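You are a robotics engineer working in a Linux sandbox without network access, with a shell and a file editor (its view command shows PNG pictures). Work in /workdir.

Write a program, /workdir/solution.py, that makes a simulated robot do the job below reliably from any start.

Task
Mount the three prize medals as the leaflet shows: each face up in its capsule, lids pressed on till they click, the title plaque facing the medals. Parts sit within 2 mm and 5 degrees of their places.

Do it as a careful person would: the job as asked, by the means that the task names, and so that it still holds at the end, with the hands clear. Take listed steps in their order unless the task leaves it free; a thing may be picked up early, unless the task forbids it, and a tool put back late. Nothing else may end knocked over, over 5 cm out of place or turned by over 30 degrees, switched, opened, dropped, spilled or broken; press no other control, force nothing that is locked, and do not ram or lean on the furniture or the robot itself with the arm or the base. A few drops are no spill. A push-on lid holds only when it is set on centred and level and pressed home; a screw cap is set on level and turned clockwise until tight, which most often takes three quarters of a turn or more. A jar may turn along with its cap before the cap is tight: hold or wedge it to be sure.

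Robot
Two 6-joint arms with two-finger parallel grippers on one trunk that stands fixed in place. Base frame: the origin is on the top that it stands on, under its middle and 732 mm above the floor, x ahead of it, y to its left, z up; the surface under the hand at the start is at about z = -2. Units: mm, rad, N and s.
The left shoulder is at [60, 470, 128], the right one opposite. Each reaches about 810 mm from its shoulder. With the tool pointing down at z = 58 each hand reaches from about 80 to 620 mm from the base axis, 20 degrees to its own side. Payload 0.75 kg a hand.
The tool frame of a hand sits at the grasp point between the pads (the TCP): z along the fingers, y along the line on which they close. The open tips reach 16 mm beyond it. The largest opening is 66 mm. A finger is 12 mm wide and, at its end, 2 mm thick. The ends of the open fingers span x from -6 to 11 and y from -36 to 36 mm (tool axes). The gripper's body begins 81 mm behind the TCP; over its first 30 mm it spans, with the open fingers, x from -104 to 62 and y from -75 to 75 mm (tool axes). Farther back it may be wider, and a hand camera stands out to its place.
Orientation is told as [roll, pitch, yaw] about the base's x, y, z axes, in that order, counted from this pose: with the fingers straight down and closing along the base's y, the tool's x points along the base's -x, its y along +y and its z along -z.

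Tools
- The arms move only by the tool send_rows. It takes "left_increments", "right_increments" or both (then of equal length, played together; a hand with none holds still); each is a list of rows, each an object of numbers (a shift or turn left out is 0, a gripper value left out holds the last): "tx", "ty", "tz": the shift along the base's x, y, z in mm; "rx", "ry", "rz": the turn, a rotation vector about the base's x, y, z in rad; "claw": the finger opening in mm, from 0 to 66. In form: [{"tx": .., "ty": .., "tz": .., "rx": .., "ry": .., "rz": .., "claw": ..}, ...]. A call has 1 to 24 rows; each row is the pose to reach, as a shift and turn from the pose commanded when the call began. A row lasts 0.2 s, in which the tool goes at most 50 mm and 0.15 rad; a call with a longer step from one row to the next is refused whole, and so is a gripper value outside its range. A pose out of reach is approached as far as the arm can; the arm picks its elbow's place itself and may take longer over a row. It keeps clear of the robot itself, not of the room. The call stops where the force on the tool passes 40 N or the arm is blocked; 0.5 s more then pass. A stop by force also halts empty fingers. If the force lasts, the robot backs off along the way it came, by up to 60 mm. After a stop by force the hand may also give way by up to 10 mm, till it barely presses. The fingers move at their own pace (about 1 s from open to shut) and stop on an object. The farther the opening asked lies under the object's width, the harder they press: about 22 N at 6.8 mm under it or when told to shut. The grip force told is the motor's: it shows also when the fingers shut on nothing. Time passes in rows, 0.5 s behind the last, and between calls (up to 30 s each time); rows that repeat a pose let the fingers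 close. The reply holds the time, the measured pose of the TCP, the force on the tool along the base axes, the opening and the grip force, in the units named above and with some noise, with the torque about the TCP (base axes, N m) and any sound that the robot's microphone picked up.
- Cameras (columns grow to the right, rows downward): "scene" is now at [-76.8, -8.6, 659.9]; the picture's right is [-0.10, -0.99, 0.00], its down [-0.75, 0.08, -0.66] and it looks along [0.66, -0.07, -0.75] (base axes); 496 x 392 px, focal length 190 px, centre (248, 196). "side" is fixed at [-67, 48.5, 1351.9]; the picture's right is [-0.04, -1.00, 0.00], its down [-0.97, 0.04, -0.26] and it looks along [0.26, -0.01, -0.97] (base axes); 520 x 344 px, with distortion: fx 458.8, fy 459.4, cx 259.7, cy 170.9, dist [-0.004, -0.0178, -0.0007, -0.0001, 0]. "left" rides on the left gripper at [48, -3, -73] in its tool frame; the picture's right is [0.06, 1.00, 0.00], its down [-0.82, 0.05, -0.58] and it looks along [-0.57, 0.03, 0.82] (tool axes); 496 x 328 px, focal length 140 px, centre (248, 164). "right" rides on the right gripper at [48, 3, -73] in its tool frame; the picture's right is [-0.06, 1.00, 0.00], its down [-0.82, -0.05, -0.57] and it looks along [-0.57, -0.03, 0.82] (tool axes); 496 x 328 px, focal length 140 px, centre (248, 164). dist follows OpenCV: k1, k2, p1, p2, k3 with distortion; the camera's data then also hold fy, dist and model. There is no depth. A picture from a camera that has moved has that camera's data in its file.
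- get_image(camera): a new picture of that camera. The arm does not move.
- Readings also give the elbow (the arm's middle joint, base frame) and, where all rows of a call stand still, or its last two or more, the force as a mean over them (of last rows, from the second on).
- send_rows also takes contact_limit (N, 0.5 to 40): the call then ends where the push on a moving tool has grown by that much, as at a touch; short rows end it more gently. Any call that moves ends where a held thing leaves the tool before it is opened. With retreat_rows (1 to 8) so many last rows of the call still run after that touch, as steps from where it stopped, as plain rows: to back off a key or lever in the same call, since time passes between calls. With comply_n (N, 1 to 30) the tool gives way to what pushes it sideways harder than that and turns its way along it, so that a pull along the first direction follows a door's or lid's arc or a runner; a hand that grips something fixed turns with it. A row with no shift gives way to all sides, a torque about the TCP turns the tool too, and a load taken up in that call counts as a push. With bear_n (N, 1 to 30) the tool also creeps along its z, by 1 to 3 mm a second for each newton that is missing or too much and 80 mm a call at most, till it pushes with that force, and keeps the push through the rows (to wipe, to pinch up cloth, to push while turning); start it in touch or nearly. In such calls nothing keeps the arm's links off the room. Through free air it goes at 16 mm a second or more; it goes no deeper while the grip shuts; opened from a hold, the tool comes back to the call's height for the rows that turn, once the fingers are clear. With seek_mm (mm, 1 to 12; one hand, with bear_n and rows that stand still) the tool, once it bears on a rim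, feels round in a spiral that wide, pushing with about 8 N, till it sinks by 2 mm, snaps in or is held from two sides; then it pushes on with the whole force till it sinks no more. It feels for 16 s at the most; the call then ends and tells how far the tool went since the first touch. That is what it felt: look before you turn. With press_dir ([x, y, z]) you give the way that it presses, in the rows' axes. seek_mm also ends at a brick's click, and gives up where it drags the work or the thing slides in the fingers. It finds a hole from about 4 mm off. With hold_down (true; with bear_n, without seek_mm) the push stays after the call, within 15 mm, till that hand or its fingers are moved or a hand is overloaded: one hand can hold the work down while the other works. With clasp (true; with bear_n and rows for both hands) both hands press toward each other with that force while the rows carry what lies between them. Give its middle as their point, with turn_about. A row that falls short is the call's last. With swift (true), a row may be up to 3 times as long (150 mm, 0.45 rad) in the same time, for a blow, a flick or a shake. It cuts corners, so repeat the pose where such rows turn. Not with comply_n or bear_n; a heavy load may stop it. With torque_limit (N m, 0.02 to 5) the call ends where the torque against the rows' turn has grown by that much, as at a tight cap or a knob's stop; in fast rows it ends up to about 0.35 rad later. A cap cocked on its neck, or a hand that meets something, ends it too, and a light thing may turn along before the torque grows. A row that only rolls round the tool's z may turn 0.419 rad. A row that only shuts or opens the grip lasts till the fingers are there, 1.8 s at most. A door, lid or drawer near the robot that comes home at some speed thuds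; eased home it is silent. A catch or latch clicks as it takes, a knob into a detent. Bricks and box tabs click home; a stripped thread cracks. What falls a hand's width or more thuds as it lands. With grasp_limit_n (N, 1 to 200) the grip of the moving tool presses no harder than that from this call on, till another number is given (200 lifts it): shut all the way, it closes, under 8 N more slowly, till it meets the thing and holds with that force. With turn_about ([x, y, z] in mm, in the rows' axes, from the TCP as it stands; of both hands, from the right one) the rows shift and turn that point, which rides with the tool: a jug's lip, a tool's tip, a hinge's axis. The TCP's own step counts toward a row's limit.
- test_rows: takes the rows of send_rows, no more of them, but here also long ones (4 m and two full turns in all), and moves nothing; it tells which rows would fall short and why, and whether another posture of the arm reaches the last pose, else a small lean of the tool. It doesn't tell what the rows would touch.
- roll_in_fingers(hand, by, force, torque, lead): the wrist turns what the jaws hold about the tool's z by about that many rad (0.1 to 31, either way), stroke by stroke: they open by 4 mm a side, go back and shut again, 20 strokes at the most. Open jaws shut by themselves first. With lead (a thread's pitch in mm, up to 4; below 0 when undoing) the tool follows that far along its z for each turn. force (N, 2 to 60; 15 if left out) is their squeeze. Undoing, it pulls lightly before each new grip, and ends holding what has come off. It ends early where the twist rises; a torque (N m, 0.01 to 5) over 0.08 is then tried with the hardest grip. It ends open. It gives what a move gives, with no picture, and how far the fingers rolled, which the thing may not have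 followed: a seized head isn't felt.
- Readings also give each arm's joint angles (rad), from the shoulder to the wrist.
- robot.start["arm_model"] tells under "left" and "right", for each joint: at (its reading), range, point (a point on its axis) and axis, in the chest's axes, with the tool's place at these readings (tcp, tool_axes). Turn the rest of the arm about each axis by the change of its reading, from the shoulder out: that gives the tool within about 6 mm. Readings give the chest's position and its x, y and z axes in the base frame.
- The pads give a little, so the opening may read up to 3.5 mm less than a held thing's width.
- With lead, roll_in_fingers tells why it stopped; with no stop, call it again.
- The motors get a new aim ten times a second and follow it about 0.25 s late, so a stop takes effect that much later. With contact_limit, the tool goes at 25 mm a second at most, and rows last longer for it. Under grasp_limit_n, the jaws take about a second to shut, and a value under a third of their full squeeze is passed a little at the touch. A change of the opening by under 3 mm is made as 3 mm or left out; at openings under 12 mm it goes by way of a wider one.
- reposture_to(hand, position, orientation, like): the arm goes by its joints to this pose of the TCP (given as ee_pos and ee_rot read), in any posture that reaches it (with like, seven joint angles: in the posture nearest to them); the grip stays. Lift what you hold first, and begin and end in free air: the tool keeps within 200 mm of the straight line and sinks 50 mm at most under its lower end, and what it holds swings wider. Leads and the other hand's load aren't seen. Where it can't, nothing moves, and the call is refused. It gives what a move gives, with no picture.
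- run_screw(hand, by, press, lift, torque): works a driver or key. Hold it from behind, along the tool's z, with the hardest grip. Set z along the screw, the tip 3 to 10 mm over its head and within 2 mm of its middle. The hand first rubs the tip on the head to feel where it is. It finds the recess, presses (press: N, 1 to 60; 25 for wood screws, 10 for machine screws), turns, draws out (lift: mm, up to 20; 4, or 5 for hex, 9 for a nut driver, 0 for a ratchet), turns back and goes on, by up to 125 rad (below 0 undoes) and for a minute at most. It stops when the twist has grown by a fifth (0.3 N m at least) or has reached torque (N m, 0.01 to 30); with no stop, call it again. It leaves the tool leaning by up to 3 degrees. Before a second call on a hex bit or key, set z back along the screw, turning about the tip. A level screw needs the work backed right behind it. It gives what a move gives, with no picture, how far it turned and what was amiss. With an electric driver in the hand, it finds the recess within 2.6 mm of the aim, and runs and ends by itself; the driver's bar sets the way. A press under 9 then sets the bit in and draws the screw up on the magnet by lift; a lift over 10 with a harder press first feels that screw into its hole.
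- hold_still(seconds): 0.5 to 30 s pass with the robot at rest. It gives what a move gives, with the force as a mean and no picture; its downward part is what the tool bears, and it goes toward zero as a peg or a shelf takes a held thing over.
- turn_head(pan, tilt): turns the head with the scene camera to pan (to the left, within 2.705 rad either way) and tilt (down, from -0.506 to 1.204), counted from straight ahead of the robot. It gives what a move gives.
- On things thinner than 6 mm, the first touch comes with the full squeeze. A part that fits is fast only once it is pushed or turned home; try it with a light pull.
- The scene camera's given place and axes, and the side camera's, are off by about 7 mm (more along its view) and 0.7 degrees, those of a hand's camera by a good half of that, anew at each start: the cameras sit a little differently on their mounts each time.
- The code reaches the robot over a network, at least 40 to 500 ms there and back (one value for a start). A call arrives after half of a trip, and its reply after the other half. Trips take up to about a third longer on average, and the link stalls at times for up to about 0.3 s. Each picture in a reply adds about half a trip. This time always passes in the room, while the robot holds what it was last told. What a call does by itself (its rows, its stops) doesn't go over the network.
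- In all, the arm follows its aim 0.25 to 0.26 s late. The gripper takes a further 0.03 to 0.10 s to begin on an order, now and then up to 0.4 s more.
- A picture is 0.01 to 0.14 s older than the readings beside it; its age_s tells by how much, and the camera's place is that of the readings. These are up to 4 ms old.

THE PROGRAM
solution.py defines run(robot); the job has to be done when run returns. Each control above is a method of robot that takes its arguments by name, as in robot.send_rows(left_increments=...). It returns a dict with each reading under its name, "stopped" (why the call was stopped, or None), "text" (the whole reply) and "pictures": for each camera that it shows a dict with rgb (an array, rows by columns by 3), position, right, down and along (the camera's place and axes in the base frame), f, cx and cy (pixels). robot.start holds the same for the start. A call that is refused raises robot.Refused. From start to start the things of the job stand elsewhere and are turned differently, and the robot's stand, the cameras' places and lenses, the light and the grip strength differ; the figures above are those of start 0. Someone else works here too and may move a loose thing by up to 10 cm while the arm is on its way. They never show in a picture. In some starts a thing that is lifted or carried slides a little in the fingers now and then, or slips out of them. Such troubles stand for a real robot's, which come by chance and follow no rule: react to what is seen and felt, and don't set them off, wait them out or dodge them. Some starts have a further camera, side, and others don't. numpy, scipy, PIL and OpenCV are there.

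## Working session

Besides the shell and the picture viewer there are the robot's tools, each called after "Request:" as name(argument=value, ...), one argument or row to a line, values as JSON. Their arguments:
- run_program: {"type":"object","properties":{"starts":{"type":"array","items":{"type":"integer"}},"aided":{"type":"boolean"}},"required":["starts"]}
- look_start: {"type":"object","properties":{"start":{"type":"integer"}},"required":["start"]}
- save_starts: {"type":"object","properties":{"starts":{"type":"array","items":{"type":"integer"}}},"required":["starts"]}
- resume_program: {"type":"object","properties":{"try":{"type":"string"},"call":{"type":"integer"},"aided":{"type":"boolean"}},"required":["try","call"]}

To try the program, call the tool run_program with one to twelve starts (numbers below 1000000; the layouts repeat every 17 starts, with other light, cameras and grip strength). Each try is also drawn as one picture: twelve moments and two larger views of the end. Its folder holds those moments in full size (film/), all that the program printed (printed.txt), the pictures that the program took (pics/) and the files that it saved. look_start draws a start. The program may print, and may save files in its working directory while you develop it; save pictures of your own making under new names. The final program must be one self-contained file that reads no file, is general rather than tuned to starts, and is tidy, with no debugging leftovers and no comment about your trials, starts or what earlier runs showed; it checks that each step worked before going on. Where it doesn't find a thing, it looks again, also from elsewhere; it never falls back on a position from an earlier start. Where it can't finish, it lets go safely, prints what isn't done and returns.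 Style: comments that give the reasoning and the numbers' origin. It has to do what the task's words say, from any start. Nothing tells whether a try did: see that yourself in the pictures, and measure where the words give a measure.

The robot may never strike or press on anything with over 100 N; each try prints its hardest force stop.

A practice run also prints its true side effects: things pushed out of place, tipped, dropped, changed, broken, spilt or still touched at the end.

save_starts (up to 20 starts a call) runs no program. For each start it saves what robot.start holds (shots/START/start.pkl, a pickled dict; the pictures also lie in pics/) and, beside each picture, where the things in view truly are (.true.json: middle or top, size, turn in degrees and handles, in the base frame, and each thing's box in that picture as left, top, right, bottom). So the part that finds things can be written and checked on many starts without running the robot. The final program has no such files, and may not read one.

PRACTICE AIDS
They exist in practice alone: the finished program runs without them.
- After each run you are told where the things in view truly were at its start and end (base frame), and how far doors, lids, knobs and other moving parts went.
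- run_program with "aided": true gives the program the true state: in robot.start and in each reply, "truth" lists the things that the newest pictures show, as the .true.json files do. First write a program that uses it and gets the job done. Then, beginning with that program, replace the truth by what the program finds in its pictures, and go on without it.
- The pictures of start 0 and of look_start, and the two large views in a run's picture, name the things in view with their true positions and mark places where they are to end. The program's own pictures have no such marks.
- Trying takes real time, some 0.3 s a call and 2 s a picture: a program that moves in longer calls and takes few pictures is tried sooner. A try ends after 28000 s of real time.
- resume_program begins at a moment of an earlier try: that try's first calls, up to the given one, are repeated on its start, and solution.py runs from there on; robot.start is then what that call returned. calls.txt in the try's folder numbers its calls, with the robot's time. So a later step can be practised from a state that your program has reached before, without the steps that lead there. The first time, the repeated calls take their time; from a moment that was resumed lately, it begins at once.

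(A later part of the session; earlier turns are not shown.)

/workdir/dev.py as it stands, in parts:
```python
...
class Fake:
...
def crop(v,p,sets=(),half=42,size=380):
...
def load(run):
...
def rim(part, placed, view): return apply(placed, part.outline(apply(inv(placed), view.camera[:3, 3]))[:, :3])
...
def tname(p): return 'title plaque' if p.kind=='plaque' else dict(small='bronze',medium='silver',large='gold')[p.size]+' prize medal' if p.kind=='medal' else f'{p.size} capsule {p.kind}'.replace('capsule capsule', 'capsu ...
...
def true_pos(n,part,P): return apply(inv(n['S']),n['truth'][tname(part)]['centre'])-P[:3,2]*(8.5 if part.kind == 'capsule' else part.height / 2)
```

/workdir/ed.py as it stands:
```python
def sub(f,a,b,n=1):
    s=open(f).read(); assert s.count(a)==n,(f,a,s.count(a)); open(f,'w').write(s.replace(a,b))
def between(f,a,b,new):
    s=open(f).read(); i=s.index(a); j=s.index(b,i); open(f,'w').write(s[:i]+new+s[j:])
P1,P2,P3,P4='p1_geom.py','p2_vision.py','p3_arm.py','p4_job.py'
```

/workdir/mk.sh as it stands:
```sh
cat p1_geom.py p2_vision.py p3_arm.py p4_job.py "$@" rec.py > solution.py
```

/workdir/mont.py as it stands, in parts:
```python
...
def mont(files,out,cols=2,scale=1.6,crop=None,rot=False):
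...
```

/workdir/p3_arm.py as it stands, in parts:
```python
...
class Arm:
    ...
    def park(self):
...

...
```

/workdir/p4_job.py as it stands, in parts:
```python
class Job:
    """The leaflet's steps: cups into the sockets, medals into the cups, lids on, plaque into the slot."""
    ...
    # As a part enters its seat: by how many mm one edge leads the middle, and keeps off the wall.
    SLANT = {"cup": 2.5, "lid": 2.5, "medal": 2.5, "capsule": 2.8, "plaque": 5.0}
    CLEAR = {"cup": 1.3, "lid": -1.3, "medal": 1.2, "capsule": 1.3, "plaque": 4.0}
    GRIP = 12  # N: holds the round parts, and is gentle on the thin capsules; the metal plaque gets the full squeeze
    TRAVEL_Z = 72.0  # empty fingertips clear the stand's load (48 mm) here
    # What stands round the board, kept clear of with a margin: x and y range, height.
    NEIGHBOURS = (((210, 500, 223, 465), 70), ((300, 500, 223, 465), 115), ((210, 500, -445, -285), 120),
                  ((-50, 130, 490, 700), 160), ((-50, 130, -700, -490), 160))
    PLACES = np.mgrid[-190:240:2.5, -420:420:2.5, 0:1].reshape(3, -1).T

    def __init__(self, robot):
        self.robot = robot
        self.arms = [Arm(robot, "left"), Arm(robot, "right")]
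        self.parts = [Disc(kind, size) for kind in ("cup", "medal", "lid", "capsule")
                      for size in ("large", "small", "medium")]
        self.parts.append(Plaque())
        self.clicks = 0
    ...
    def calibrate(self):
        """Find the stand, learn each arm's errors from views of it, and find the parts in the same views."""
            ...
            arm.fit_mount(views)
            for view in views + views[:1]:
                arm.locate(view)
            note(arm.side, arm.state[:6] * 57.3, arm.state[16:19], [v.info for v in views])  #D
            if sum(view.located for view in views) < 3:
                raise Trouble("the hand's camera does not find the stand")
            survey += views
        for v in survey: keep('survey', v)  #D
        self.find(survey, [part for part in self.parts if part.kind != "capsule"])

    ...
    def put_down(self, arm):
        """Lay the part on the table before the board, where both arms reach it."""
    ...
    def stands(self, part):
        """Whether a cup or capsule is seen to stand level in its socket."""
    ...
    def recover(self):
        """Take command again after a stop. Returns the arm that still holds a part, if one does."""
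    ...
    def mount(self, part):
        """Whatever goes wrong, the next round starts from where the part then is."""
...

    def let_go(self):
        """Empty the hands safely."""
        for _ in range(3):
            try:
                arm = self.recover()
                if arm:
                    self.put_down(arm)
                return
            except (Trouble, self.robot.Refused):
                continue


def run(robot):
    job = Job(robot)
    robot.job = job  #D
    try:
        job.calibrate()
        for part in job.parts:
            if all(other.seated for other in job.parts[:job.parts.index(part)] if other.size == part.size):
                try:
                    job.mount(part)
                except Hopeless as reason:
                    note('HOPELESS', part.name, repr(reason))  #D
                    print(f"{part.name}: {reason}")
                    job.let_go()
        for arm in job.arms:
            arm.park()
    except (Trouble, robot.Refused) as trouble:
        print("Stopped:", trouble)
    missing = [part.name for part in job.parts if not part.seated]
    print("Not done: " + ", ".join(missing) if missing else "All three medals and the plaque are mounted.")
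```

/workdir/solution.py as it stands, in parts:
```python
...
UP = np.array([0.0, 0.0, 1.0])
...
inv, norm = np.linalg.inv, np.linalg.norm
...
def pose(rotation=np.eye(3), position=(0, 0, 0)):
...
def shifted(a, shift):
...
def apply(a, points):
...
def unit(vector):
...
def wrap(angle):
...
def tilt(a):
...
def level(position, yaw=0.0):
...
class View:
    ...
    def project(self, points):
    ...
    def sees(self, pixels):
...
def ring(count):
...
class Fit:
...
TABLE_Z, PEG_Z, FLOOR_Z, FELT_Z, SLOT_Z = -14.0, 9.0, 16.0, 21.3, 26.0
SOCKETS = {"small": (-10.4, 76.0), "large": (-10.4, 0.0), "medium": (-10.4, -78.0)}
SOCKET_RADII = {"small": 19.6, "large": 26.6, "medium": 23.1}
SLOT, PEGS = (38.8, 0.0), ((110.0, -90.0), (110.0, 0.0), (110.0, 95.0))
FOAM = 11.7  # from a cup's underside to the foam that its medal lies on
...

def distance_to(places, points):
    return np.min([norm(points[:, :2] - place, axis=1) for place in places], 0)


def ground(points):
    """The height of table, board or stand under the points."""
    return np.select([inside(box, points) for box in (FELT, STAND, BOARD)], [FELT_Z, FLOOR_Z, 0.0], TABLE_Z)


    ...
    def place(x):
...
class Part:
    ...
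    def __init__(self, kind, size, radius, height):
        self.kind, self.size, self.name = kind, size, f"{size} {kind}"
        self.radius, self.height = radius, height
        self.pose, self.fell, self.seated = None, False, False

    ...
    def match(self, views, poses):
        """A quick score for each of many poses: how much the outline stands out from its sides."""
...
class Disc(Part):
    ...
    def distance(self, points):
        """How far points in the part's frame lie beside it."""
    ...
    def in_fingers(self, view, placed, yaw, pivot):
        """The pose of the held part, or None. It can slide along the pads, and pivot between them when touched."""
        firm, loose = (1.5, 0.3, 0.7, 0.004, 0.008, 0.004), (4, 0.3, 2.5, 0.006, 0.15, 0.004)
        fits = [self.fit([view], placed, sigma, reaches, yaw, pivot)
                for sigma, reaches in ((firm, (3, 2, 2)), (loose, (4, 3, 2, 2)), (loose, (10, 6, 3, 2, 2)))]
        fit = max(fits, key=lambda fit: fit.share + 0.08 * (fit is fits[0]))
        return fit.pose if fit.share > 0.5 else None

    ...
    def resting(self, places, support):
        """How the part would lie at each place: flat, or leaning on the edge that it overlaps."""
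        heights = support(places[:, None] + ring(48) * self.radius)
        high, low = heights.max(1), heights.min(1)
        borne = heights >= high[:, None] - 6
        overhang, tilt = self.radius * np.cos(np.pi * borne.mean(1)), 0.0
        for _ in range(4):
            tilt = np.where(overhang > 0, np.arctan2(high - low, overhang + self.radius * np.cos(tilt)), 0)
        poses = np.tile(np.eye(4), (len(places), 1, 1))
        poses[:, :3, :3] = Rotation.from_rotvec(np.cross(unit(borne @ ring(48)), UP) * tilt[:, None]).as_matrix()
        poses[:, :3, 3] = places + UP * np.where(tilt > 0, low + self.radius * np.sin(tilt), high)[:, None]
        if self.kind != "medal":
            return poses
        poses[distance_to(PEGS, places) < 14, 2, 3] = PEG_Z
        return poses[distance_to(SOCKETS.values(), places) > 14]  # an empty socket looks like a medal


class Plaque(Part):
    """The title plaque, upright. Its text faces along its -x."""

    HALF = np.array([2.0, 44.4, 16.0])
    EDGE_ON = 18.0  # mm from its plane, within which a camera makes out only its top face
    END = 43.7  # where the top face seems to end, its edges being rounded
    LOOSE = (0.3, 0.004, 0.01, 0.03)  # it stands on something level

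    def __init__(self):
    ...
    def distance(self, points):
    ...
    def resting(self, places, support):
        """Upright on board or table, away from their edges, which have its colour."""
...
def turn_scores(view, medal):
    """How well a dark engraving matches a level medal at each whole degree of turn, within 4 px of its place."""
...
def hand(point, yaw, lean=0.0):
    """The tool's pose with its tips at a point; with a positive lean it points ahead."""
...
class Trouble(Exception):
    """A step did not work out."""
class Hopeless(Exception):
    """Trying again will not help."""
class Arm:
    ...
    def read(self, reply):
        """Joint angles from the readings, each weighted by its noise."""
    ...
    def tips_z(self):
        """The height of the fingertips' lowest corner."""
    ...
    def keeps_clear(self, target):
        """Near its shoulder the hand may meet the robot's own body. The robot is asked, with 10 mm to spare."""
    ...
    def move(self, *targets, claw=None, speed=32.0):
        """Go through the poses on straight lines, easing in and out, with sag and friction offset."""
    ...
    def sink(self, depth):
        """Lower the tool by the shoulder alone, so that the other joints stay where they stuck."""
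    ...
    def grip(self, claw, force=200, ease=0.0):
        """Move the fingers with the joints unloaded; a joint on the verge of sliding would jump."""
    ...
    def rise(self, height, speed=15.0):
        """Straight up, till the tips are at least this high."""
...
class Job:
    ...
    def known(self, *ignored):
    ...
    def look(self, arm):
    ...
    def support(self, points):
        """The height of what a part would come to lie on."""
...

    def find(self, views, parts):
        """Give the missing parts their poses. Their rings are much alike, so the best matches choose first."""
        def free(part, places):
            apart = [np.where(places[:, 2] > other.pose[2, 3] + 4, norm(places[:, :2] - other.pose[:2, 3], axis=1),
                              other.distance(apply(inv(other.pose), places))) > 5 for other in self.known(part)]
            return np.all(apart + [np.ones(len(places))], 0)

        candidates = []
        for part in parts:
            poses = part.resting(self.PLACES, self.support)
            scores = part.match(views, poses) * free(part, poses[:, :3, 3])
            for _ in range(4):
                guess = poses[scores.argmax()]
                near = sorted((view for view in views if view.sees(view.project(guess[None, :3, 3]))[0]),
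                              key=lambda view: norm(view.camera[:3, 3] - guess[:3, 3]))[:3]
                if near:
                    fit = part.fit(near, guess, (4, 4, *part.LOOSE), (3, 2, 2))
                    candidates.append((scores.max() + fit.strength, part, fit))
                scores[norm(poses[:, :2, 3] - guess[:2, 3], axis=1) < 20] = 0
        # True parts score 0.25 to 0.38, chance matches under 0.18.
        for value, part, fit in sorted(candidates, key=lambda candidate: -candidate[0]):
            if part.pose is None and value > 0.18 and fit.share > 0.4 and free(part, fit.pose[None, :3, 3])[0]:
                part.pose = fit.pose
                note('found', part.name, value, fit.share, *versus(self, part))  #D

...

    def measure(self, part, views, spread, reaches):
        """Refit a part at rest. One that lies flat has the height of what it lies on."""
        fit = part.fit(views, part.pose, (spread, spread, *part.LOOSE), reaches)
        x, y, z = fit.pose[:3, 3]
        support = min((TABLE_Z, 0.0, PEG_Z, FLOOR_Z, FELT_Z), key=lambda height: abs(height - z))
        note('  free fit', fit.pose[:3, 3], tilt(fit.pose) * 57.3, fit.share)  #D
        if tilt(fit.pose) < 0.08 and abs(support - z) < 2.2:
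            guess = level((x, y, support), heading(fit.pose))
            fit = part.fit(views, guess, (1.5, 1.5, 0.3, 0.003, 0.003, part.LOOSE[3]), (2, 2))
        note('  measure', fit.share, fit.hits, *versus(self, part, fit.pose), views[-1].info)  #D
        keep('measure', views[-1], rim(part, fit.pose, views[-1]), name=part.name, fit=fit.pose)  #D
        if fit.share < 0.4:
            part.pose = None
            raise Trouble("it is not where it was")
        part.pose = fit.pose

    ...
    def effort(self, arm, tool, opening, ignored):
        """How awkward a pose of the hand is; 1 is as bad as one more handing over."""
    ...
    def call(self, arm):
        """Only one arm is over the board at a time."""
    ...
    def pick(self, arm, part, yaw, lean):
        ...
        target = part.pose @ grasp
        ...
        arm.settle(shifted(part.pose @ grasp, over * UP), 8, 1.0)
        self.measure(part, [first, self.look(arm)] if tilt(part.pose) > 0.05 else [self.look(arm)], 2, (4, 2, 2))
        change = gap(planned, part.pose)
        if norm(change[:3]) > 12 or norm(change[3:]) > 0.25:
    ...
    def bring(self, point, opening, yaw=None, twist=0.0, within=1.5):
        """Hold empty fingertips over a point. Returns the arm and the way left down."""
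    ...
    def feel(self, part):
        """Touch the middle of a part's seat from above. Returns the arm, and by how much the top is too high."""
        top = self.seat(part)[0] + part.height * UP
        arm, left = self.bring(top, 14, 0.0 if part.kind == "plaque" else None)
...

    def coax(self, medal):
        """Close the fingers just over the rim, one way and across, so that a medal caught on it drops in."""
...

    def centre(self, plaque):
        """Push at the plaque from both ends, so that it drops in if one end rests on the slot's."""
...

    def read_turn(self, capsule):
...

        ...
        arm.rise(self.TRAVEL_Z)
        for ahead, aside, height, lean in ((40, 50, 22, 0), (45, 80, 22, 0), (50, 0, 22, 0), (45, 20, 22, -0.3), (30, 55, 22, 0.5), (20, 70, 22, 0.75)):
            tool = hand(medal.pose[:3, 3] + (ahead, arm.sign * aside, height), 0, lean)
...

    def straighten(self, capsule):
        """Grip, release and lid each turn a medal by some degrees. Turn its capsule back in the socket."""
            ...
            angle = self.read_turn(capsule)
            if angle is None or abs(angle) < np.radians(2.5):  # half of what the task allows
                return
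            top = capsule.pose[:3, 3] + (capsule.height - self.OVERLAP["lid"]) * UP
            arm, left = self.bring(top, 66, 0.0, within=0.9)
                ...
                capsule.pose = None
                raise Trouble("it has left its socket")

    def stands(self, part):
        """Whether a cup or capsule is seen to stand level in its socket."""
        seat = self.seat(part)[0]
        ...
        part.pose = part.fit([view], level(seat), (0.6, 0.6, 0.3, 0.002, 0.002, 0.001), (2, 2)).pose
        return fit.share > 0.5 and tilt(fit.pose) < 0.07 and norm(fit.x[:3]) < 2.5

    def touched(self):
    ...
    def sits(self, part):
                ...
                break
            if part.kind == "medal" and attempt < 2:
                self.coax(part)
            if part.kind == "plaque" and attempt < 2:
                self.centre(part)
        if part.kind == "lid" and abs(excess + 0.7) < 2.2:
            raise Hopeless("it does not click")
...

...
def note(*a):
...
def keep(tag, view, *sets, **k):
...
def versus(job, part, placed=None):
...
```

```bash
cd /workdir && cat > e.py <<'EOF'
from ed import *
# --- vision: pegs, own socket, grazing views
sub(P2,'SLOT, PEGS = (38.8, 0.0), ((110.0, -90.0), (110.0, 0.0), (110.0, 95.0))',
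 'SLOT, PEGS, PEG_RADIUS = (38.8, 0.0), ((110.0, -90.0, 0), (110.0, 0.0, 0), (110.0, 95.0, 0)), 7.5')
between(P2,'def distance_to(','def ground(','')
between(P2,'        """How the part would lie at each place','class Plaque','''        """How the part would lie at each place: flat, or leaning on the edge or peg that it overlaps."""
        heights = support(places[:, None] + ring(48) * self.radius)
        high, low = heights.max(1), heights.min(1)
        borne = heights >= high[:, None] - 6
        overhang, uphill, slope = self.radius * np.cos(np.pi * borne.mean(1)), borne @ ring(48), 0.0
        for peg in PEGS:
            beyond = norm(peg - places, axis=1) - PEG_RADIUS
            near = beyond < self.radius - 2
            overhang[near], uphill[near], high[near] = beyond[near], peg - places[near], PEG_Z
        for _ in range(4):
            slope = np.where(overhang > 0, np.arctan2(high - low, overhang + self.radius * np.cos(slope)), 0)
        poses = np.tile(np.eye(4), (len(places), 1, 1))
        poses[:, :3, :3] = Rotation.from_rotvec(np.cross(unit(uphill), UP) * slope[:, None]).as_matrix()
        poses[:, :3, 3] = places + UP * np.where(slope > 0, low + self.radius * np.sin(slope), high)[:, None]
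        if self.kind == "medal":  # an empty socket looks like a medal
            return poses[np.min([norm(places[:, :2] - socket, axis=1) for socket in SOCKETS.values()], 0) > 14]
        return poses if self.kind == "lid" else np.vstack([poses, [level((*SOCKETS[self.size], FLOOR_Z))]])


''')
sub(P2,'''        firm, loose = (1.5, 0.3''','''        if unit(apply(inv(placed), view.camera[:3, 3]))[2] < 0.4:  # seen nearly edge on, its rings merge
            return None
        firm, loose = (1.5, 0.3''')
sub(P2,'self.pose, self.fell, self.seated = None, False, False','self.pose, self.fell, self.seated, self.missed_at = None, False, False, []')
# --- find / search
between(P4,'    def find(self','    def measure(self','''    def vacant(self, part, places):
        """Whether the part could be at each place: beside the known parts, or on one but off its middle."""
        room = 0.6 * part.width / 2 + 2
        apart = [np.where(places[:, 2] > other.pose[2, 3] + 4, norm(places[:, :2] - other.pose[:2, 3], axis=1) > 5,
                          other.distance(apply(inv(other.pose), places)) > room) for other in self.known(part)]
        return np.all(apart + [np.ones(len(places))], 0)

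    def candidates(self, part, views):
        """The four best matches of a part as (value, part, fit). Places where it was sought in vain count less."""
        poses = part.resting(self.PLACES, self.support)
        scores = part.match(views, poses) * self.vacant(part, poses[:, :3, 3])
        for _ in range(4):
            guess = poses[scores.argmax()]
            near = sorted((view for view in views if view.sees(view.project(guess[None, :3, 3]))[0]),
                          key=lambda view: norm(view.camera[:3, 3] - guess[:3, 3]))[:3]
            if near:
                fit = part.fit(near, guess, (4, 4, *part.LOOSE), (3, 2, 2))
                doubt = 0.03 * sum(norm(place[:2] - guess[:2, 3]) < 12 for place in part.missed_at)
                if fit.share > 0.4:
                    yield scores.max() + fit.strength - doubt, part, fit
            scores[norm(poses[:, :2, 3] - guess[:2, 3], axis=1) < 20] = 0

    def find(self, views, parts):
        """Give the missing parts their poses. Their rings are much alike, so the best matches choose first."""
        # True parts score 0.25 to 0.38. Chance matches stay under 0.18 where many views are taken together.
        least = 0.18 if len(views) > 5 else 0.26
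        while parts:
            matches = [match for part in parts for match in self.candidates(part, views)]
            for value, part, fit in sorted(matches, key=lambda match: -match[0]):
                if part.pose is None and value > least and self.vacant(part, fit.pose[None, :3, 3])[0]:
                    part.pose = fit.pose
                    note('found', part.name, value, fit.share, *versus(self, part))  #D
            missing = [part for part in parts if part.pose is None]
            parts = missing if len(missing) < len(parts) else []

    def search(self, part):
        """Look for a missing part from where the hand is, from above, then from lower down and farther out."""
        views = []
        for spots in ((), ((-45, 190, 170), (55, 210, 170), (150, 215, 170)),
                      ((-90, 120, 120), (20, 80, 120), (110, 110, 120),
                       (150, 280, 130), (40, 300, 130), (-60, 290, 130))):
            for arm in sorted(self.arms, key=lambda arm: arm.parked)[:2 if spots else 1]:
                self.call(arm)
                arm.rise(self.TRAVEL_Z)
                for tool in [hand((x, arm.sign * y, z), 0) for x, y, z in spots] or [shifted(arm.tool(), 10 * UP)]:
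                    if self.effort(arm, tool, 66, []) < 6 and arm.keeps_clear(tool):
                        arm.move(tool, claw=66)
                        views.append(self.look(arm))
                        keep('search', views[-1])  #D
                self.find(views, [other for other in self.parts if other is part or
                                  other.pose is None and not other.seated and other.kind != "capsule"])
                if part.pose is not None:
                    return
        raise Hopeless("it is not to be found")

''')
sub(P4,'''        if fit.share < 0.4:
            part.pose = None
            raise Trouble("it is not where''','''        if fit.share < 0.4:
            part.missed_at.append(part.pose[:3, 3])
            part.pose = None
            raise Trouble("it is not where''')
sub(P4,'''        self.measure(part, [first, self.look(arm)] if tilt(part.pose) > 0.05 else [self.look(arm)], 2, (4, 2, 2))
''','''        # The closest view tells most, unless the hand leans so far that it shows the part edge on.
        self.measure(part, [first] * (lean > 0.7) + [self.look(arm)], 2, (6, 4, 2, 2))
''')
between(P4,'        for ahead, aside, height, lean in ((40','    def straighten','''        for ahead, aside, lean in ((45, 20, -0.3), (50, 0, 0), (45, 80, 0), (40, 50, 0)):
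            tool = hand(medal.pose[:3, 3] + (ahead, arm.sign * aside, 22), 0, lean)
            # A clear view scores 0.5 to 0.95 at the right turn, and under 0.5 elsewhere.
            if scores.max() < 0.6 ** 3 and self.effort(arm, shifted(tool, -8 * UP), 66, []) < 5:
                arm.move(tool, claw=66)
                view = self.look(arm)
                one = turn_scores(view, medal)  #D
                scores += np.maximum(turn_scores(view, medal), 0) ** 3
                note('  face', (one.argmax() + 180) % 360 - 180, one.max(), np.roll(one, -one.argmax())[6:-5].max(), *versus(self, medal)); keep('face', view, name=medal.name, fit=medal.pose)  #D
        return wrap(np.radians(scores.argmax())) if scores.max() > 0.38 ** 3 else None

''')
sub(P4,'''            if angle is None or abs(angle) < np.radians(2.5):  # half of what the task allows
                return
''','''            if angle is None:
                print(f"The turn of the {capsule.size} medal could not be checked.")
            if angle is None or abs(angle) < np.radians(2.5):  # half of what the task allows
                return
''')
sub(P4,'''                raise Trouble("it has left its socket")
''','''                raise Trouble("it has left its socket")
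        raise Hopeless("its medal does not come straight")
''')
sub(P4,'"""Whether a cup or capsule is seen to stand level in its socket."""','"""Whether a cup or capsule stands level in its socket. Where the picture leaves a doubt, it is felt for."""')
sub(P4,'''        return fit.share > 0.5 and tilt(fit.pose) < 0.07 and norm(fit.x[:3]) < 2.5
''','''        if fit.share > 0.5 and tilt(fit.pose) < 0.06 and norm(fit.x[:3]) < 2.2:
            return True
        if fit.share < 0.35:
            return False
        arm, excess = self.feel(part)
        arm.rise(arm.tips_z() + 18, 10)
        return abs(excess) < 1.7
''')
sub(P4,'top = self.seat(part)[0] + part.height * UP','top = self.seat(part)[0] + (FOAM if part.kind == "cup" else part.height) * UP')
between(P4,'    def coax(','    def centre(','''    def coax(self, part):
        """Close the fingers just over the cup's rim, one way and across, so that what is caught on it drops home."""
        seat, mouth = self.seat(part)
        for twist in (np.pi / 2, 0):
            arm, left = self.bring(np.r_[seat[:2], mouth + 1.8], 66, twist=twist, within=1.0)
            arm.sink(left)
            arm.grip(part.width - 1, 5)
            arm.grip(66)
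            arm.rise(55)

''')
sub(P4,'''            if part.kind == "medal" and attempt < 2:
                self.coax(part)
            if part.kind == "plaque" and attempt < 2:
                self.centre(part)
''','''            if attempt < 2:
                (self.centre if part.kind == "plaque" else self.coax)(part)
''')
EOF
python3 e.py && grep -n "distance_to" p*.py; ./mk.sh; python3 -c "import ast;ast.parse(open('solution.py').read())"; ls runs | tail -12; ls runs/020_start3; cat t.py | head -30
```

```text
019_start0
019_start1
019_start2
019_start3
020_start1
020_start15
020_start16
020_start3
020_start4
020_start5
calls.txt
film
film.png
log.pkl
notes.txt
pics
printed.txt
solution.py
views00.pkl
views01.pkl
views02.pkl
exec(open('dev.py').read())
import time
def tn(p): return 'title plaque' if p.kind=='plaque' else dict(small='bronze',medium='silver',large='gold')[p.size]+' prize medal' if p.kind=='medal' else f'{p.size} capsule {p.kind}'
_note=note; Arm.keeps_clear=lambda s,t:True
for L in (map(int,sys.argv[1:]) if sys.argv[1:] else range(17)):
    s=pickle.load(open('shots/%d/start.pkl'%L,'rb')); J=Job(Fake(s)); T=TAB[L]; Si=inv(standpose(T)); note=lambda *a:None
    for a in J.arms: a.base=Si
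    J.parts=[p for p in J.parts if p.kind!='capsule']
    for p in J.parts:
        t=T[tn(p)]; c=apply(Si,t['centre']); P=level(c-UP*p.height/2)
        if t['tilt']>3:
            q=c*[1,1,0]; w=unit(q-np.array([np.clip(q[0],-60,150),np.clip(q[1],-290,290),0])); R=turn(np.cross(UP,w)*np.radians(t['tilt'])); P=pose(R,c-R[:,2]*p.height/2)
        p.pose=P
    o=[]; t0=time.time()
    for p in J.parts:
        for k in range(3):
            got=[]; note=lambda *a:got.append(a)
            try: arm,yaw,lean,direct=J.plan(p,[])
            except Hopeless as e: o.append('FAIL '+p.name); break
            g=got[0]; o.append('%s%s:%s%.0f/%.0f%s(%.1f)'%(p.size[0],p.kind[0],arm.side[0].upper(),wrap(g[5]/57.3)*57.3,lean*57.3,'' if direct else '>',g[2]))
            if direct: p.pose=level(J.seat(p)[0]); break
            p.pose=level((-128,0,TABLE_Z))
    print(L,' '.join(o),'%.0fs'%(time.time()-t0))
```

```bash
cd /workdir && cat > e.py <<'EOF'
from ed import *
s=open(P4).read(); i=s.index('def run(robot):')
open(P4,'w').write(s[:i].rstrip('\n')+'''

    def attempt(self, part):
        """Mount a part. If that fails, the rest of the job is still worth doing."""
        try:
            self.mount(part)
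        except Hopeless as reason:
            note('HOPELESS', part.name, repr(reason))  #D
            print(f"{part.name}: {reason}")
            self.let_go()

    def mount_all(self):
        for index, part in enumerate(self.parts):
            if all(other.seated for other in self.parts[:index] if other.size == part.size):
                self.attempt(part)
        for part in self.parts:  # the later steps may have disturbed a capsule
            if part.kind == "capsule" and part.seated and not self.stands(part):
                part.pose, part.seated = None, False
                self.attempt(part)


def run(robot):
    job = Job(robot)
    robot.job = job  #D
    try:
        job.calibrate()
        job.mount_all()
    except (Trouble, robot.Refused) as trouble:
        print("Stopped:", trouble)
    job.let_go()
    missing = [part.name for part in job.parts if not part.seated]
    print("Not done: " + ", ".join(missing) if missing else "All three medals and the plaque are mounted.")
''')
between(P4,'    def let_go(','    def attempt(','''    def let_go(self):
        """Empty the hands safely and take them clear."""
        for _ in range(3):
            try:
                arm = self.recover()
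                if arm:
                    self.put_down(arm)
                for arm in self.arms:
                    arm.park()
                return
            except (Trouble, self.robot.Refused):
                continue

''')
EOF
python3 e.py; ./mk.sh; cat > t4.py <<'EOF'
exec(open('dev.py').read())
import time
for r in sys.argv[1:]:
    d=load(r); J=Job(Fake(d['start'])); V=[n['v'] for n in d['notes'] if n['tag']=='survey']; n=[n for n in d['notes'] if n['S'] is not None][0]
    got=[]; note=lambda *a:got.append(a); t0=time.time()
    J.find(V,[p for p in J.parts if p.kind!='capsule'])
    n0=[m for m in d['notes'] if m['tag']=='survey'][0]; n0['S']=n['S']
    print(r,'%.0fs'%(time.time()-t0),*['%s%s %.2f/%.1f'%(p.size[0],p.kind[0],[g[2] for g in got if g[1]==p.name][0],norm(p.pose[:3,3]-true_pos(n0,p,p.pose))) if p.pose is not None else 'MISSING '+p.name for p in J.parts if p.kind!='capsule'])
EOF
python3 t4.py 020_start1/ 020_start3 020_start4 020_start5 020_start15 020_start16 019_start0 019_start2
```

```text
020_start1/ 8s lc 0.38/3.5 MISSING small cup mc 0.26/1.8 lm 0.37/0.4 sm 0.36/0.5 mm 0.35/0.3 ll 0.28/1.6 sl 0.35/3.9 ml 0.30/1.6 tp 0.29/1.5
020_start3 7s lc 0.37/2.2 sc 0.19/4.5 mc 0.38/4.3 lm 0.35/0.1 sm 0.33/0.5 mm 0.31/0.7 ll 0.21/0.7 sl 0.37/2.8 ml 0.35/1.1 tp 0.26/1.3
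020_start4 8s lc 0.39/1.3 sc 0.35/4.0 mc 0.36/2.5 lm 0.34/0.7 sm 0.35/1.2 mm 0.33/1.3 ll 0.35/2.1 sl 0.37/3.6 MISSING medium lid tp 0.26/1.7
020_start5 7s lc 0.36/2.3 sc 0.26/3.0 mc 0.38/1.6 lm 0.36/1.1 sm 0.36/0.8 mm 0.37/0.3 ll 0.26/3.7 sl 0.34/5.0 ml 0.35/2.6 tp 0.29/1.2
020_start15 9s lc 0.39/1.5 MISSING small cup mc 0.38/4.5 lm 0.36/0.3 sm 0.35/0.7 mm 0.33/0.6 MISSING large lid sl 0.37/3.4 ml 0.35/2.9 tp 0.26/3.3
020_start16 8s lc 0.37/1.4 MISSING small cup mc 0.37/4.6 lm 0.37/0.4 sm 0.35/0.5 mm 0.37/3.2 ll 0.28/1.4 sl 0.38/2.7 ml 0.38/1.2 tp 0.27/2.1
019_start0 7s lc 0.38/1.2 sc 0.31/2.9 mc 0.38/1.8 lm 0.33/2.0 sm 0.30/0.4 mm 0.30/0.5 ll 0.35/1.5 sl 0.38/1.6 ml 0.34/1.1 tp 0.22/1.0
019_start2 7s lc 0.36/4.6 sc 0.35/3.0 mc 0.32/3.8 lm 0.36/0.8 sm 0.36/0.0 mm 0.37/0.2 ll 0.26/2.1 sl 0.36/3.2 ml 0.27/2.2 tp 0.29/1.4
```

```bash
cd /workdir && cat > t5.py <<'EOF'
exec(open('dev.py').read())
ims=[]
for r in sys.argv[1:]:
    d=load(r); J=Job(Fake(d['start'])); V=[n['v'] for n in d['notes'] if n['tag']=='survey']; n=[n for n in d['notes'] if n['S'] is not None][0]
    note=lambda *a:None
    J.find(V,[p for p in J.parts if p.kind!='capsule'])
    n0=[m for m in d['notes'] if m['tag']=='survey'][0]; n0['S']=n['S']
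    for p in J.parts:
        if p.pose is None and p.kind!='capsule':
            t=true_pos(n0,p,np.eye(4)); poses=p.resting(J.PLACES,J.support); sc=p.match(V,poses); near=norm(poses[:,:2,3]-t[:2],axis=1)<8
            g=poses[near][sc[near].argmax()]
            vs=sorted((v for v in V if v.sees(v.project(g[None,:3,3]))[0]),key=lambda v:norm(v.camera[:3,3]-g[:3,3]))[:3]
            f=p.fit(vs,g,(4,4,*p.LOOSE),(3,2,2))
            print(r,p.name,t,n0['truth'][tname(p)]['tilt'],'score %.2f'%sc[near].max(),'vac',J.vacant(p,g[None,:3,3]),g[:3,3],'%.0f'%(tilt(g)*57.3),'fit %.2f %.2f'%(f.share,f.strength),[(round(v,2),f.pose[:3,3].round()) for v,_,f in J.candidates(p,V)])
            ims+=[crop(v,t,[v.project(rim(p,f.pose,v))[::3]],30,260) for v in vs]
mont(ims,'v/a.png',6,1)
EOF
python3 t5.py 020_start1/ 020_start4 020_start15 020_start16
```

```text
020_start1/ small cup [-97.22 272.18  -7.1 ] 25 score 0.07 vac [ True] [-90.   272.5   -5.38] 27 fit 0.57 0.11 [(np.float64(0.17), array([-92., 273.,  -7.]))]
020_start4 medium lid [ -96.4  -177.63   -6.1 ] 20 score 0.06 vac [ True] [-100.   -180.     -6.51] 17 fit 0.45 0.06 [(np.float64(0.12), array([ -96., -178.,   -3.]))]
020_start15 small cup [124.49 317.66  -4.1 ] 44 score 0.04 vac [ True] [122.5  310.    -1.26] 42 fit 0.74 0.13 [(np.float64(0.17), array([121., 310.,  -0.])), (np.float64(0.13), array([ 173., -110.,   -6.]))]
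020_start15 large lid [ -62.69 -292.69   -0.1 ] 12 score 0.07 vac [ True] [ -57.5  -290.     -0.02] 29 fit 0.49 0.09 [(np.float64(0.16), array([ -58., -291.,   -1.])), (np.float64(0.09), array([-10.,   2.,  19.]))]
020_start16 small cup [-87.23 268.74  -4.1 ] 42 score 0.05 vac [ True] [-80.   267.5   -1.26] 42 fit 0.62 0.11 [(np.float64(0.15), array([-82., 269.,  -3.]))]
```

View /workdir/v/a.png

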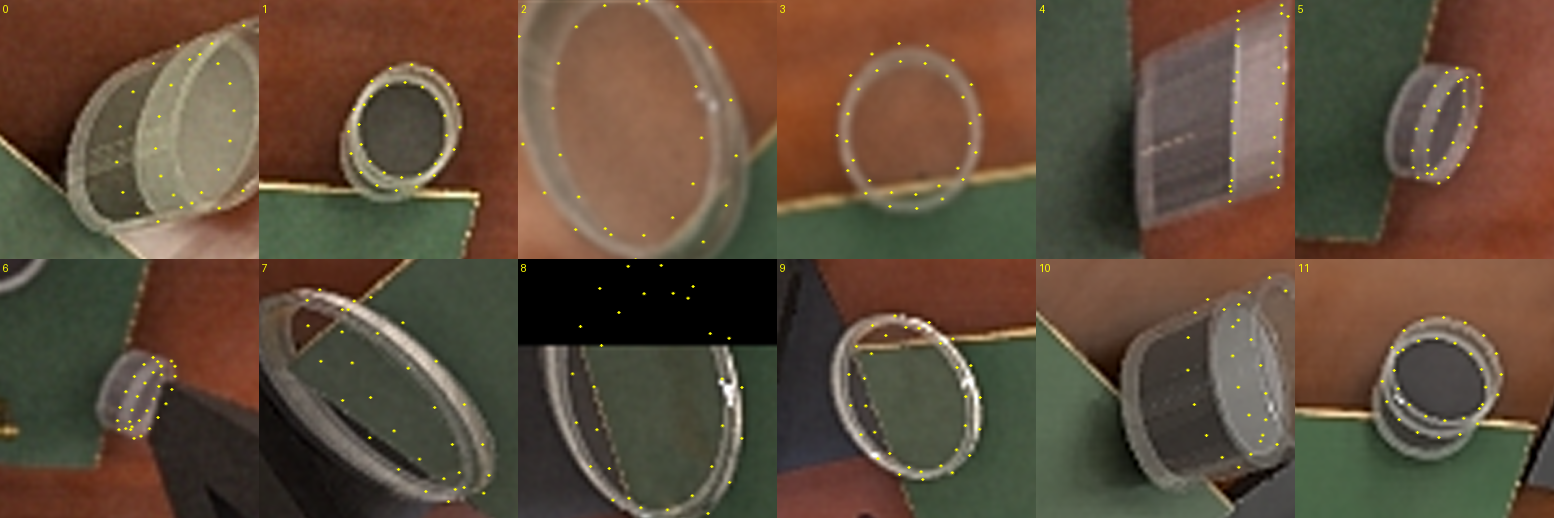

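```bash
cd /workdir && cat > e.py <<'EOF'
from ed import *
sub(P4,'def find(self, views, parts):','def find(self, views, parts, least):')
sub(P4,'''        # True parts score 0.25 to 0.38. Chance matches stay under 0.18 where many views are taken together.
        least = 0.18 if len(views) > 5 else 0.26
''','')
sub(P4,'''    PLACES = np''','''    # Parts in plain view score 0.25 to 0.38. Chance matches stay under 0.26 in a few views and
    # under 0.18 in many. When nothing better turns up, a weaker match is worth a close look.
    STRONG, FAIR, WEAK = 0.26, 0.18, 0.11
    PLACES = np''')
sub(P4,'self.find(survey, [part for part in self.parts if part.kind != "capsule"])','self.find(survey, [part for part in self.parts if part.kind != "capsule"], self.FAIR)')
sub(P4,'''                self.find(views, [other for other in self.parts if other is part or
                                  other.pose is None and not other.seated and other.kind != "capsule"])
                if part.pose is not None:
                    return
        raise Hopeless("it is not to be found")
''','''                missing = [other for other in self.parts
                           if other is part or other.pose is None and not other.seated and other.kind != "capsule"]
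                self.find(views, missing, self.FAIR if len(views) > 5 else self.STRONG)
                if part.pose is not None:
                    return
        self.find(views, [part], self.WEAK)
        if part.pose is None:
            raise Hopeless("it is not to be found")
''')
sub('t4.py',"!='capsule'])\n    n0","!='capsule'],.18)\n    n0")
EOF
python3 e.py; ./mk.sh; python3 t4.py 020_start15
```

```text
020_start15 9s lc 0.39/1.5 MISSING small cup mc 0.38/4.5 lm 0.36/0.3 sm 0.35/0.7 mm 0.33/0.6 MISSING large lid sl 0.37/3.4 ml 0.35/2.9 tp 0.26/3.3
```

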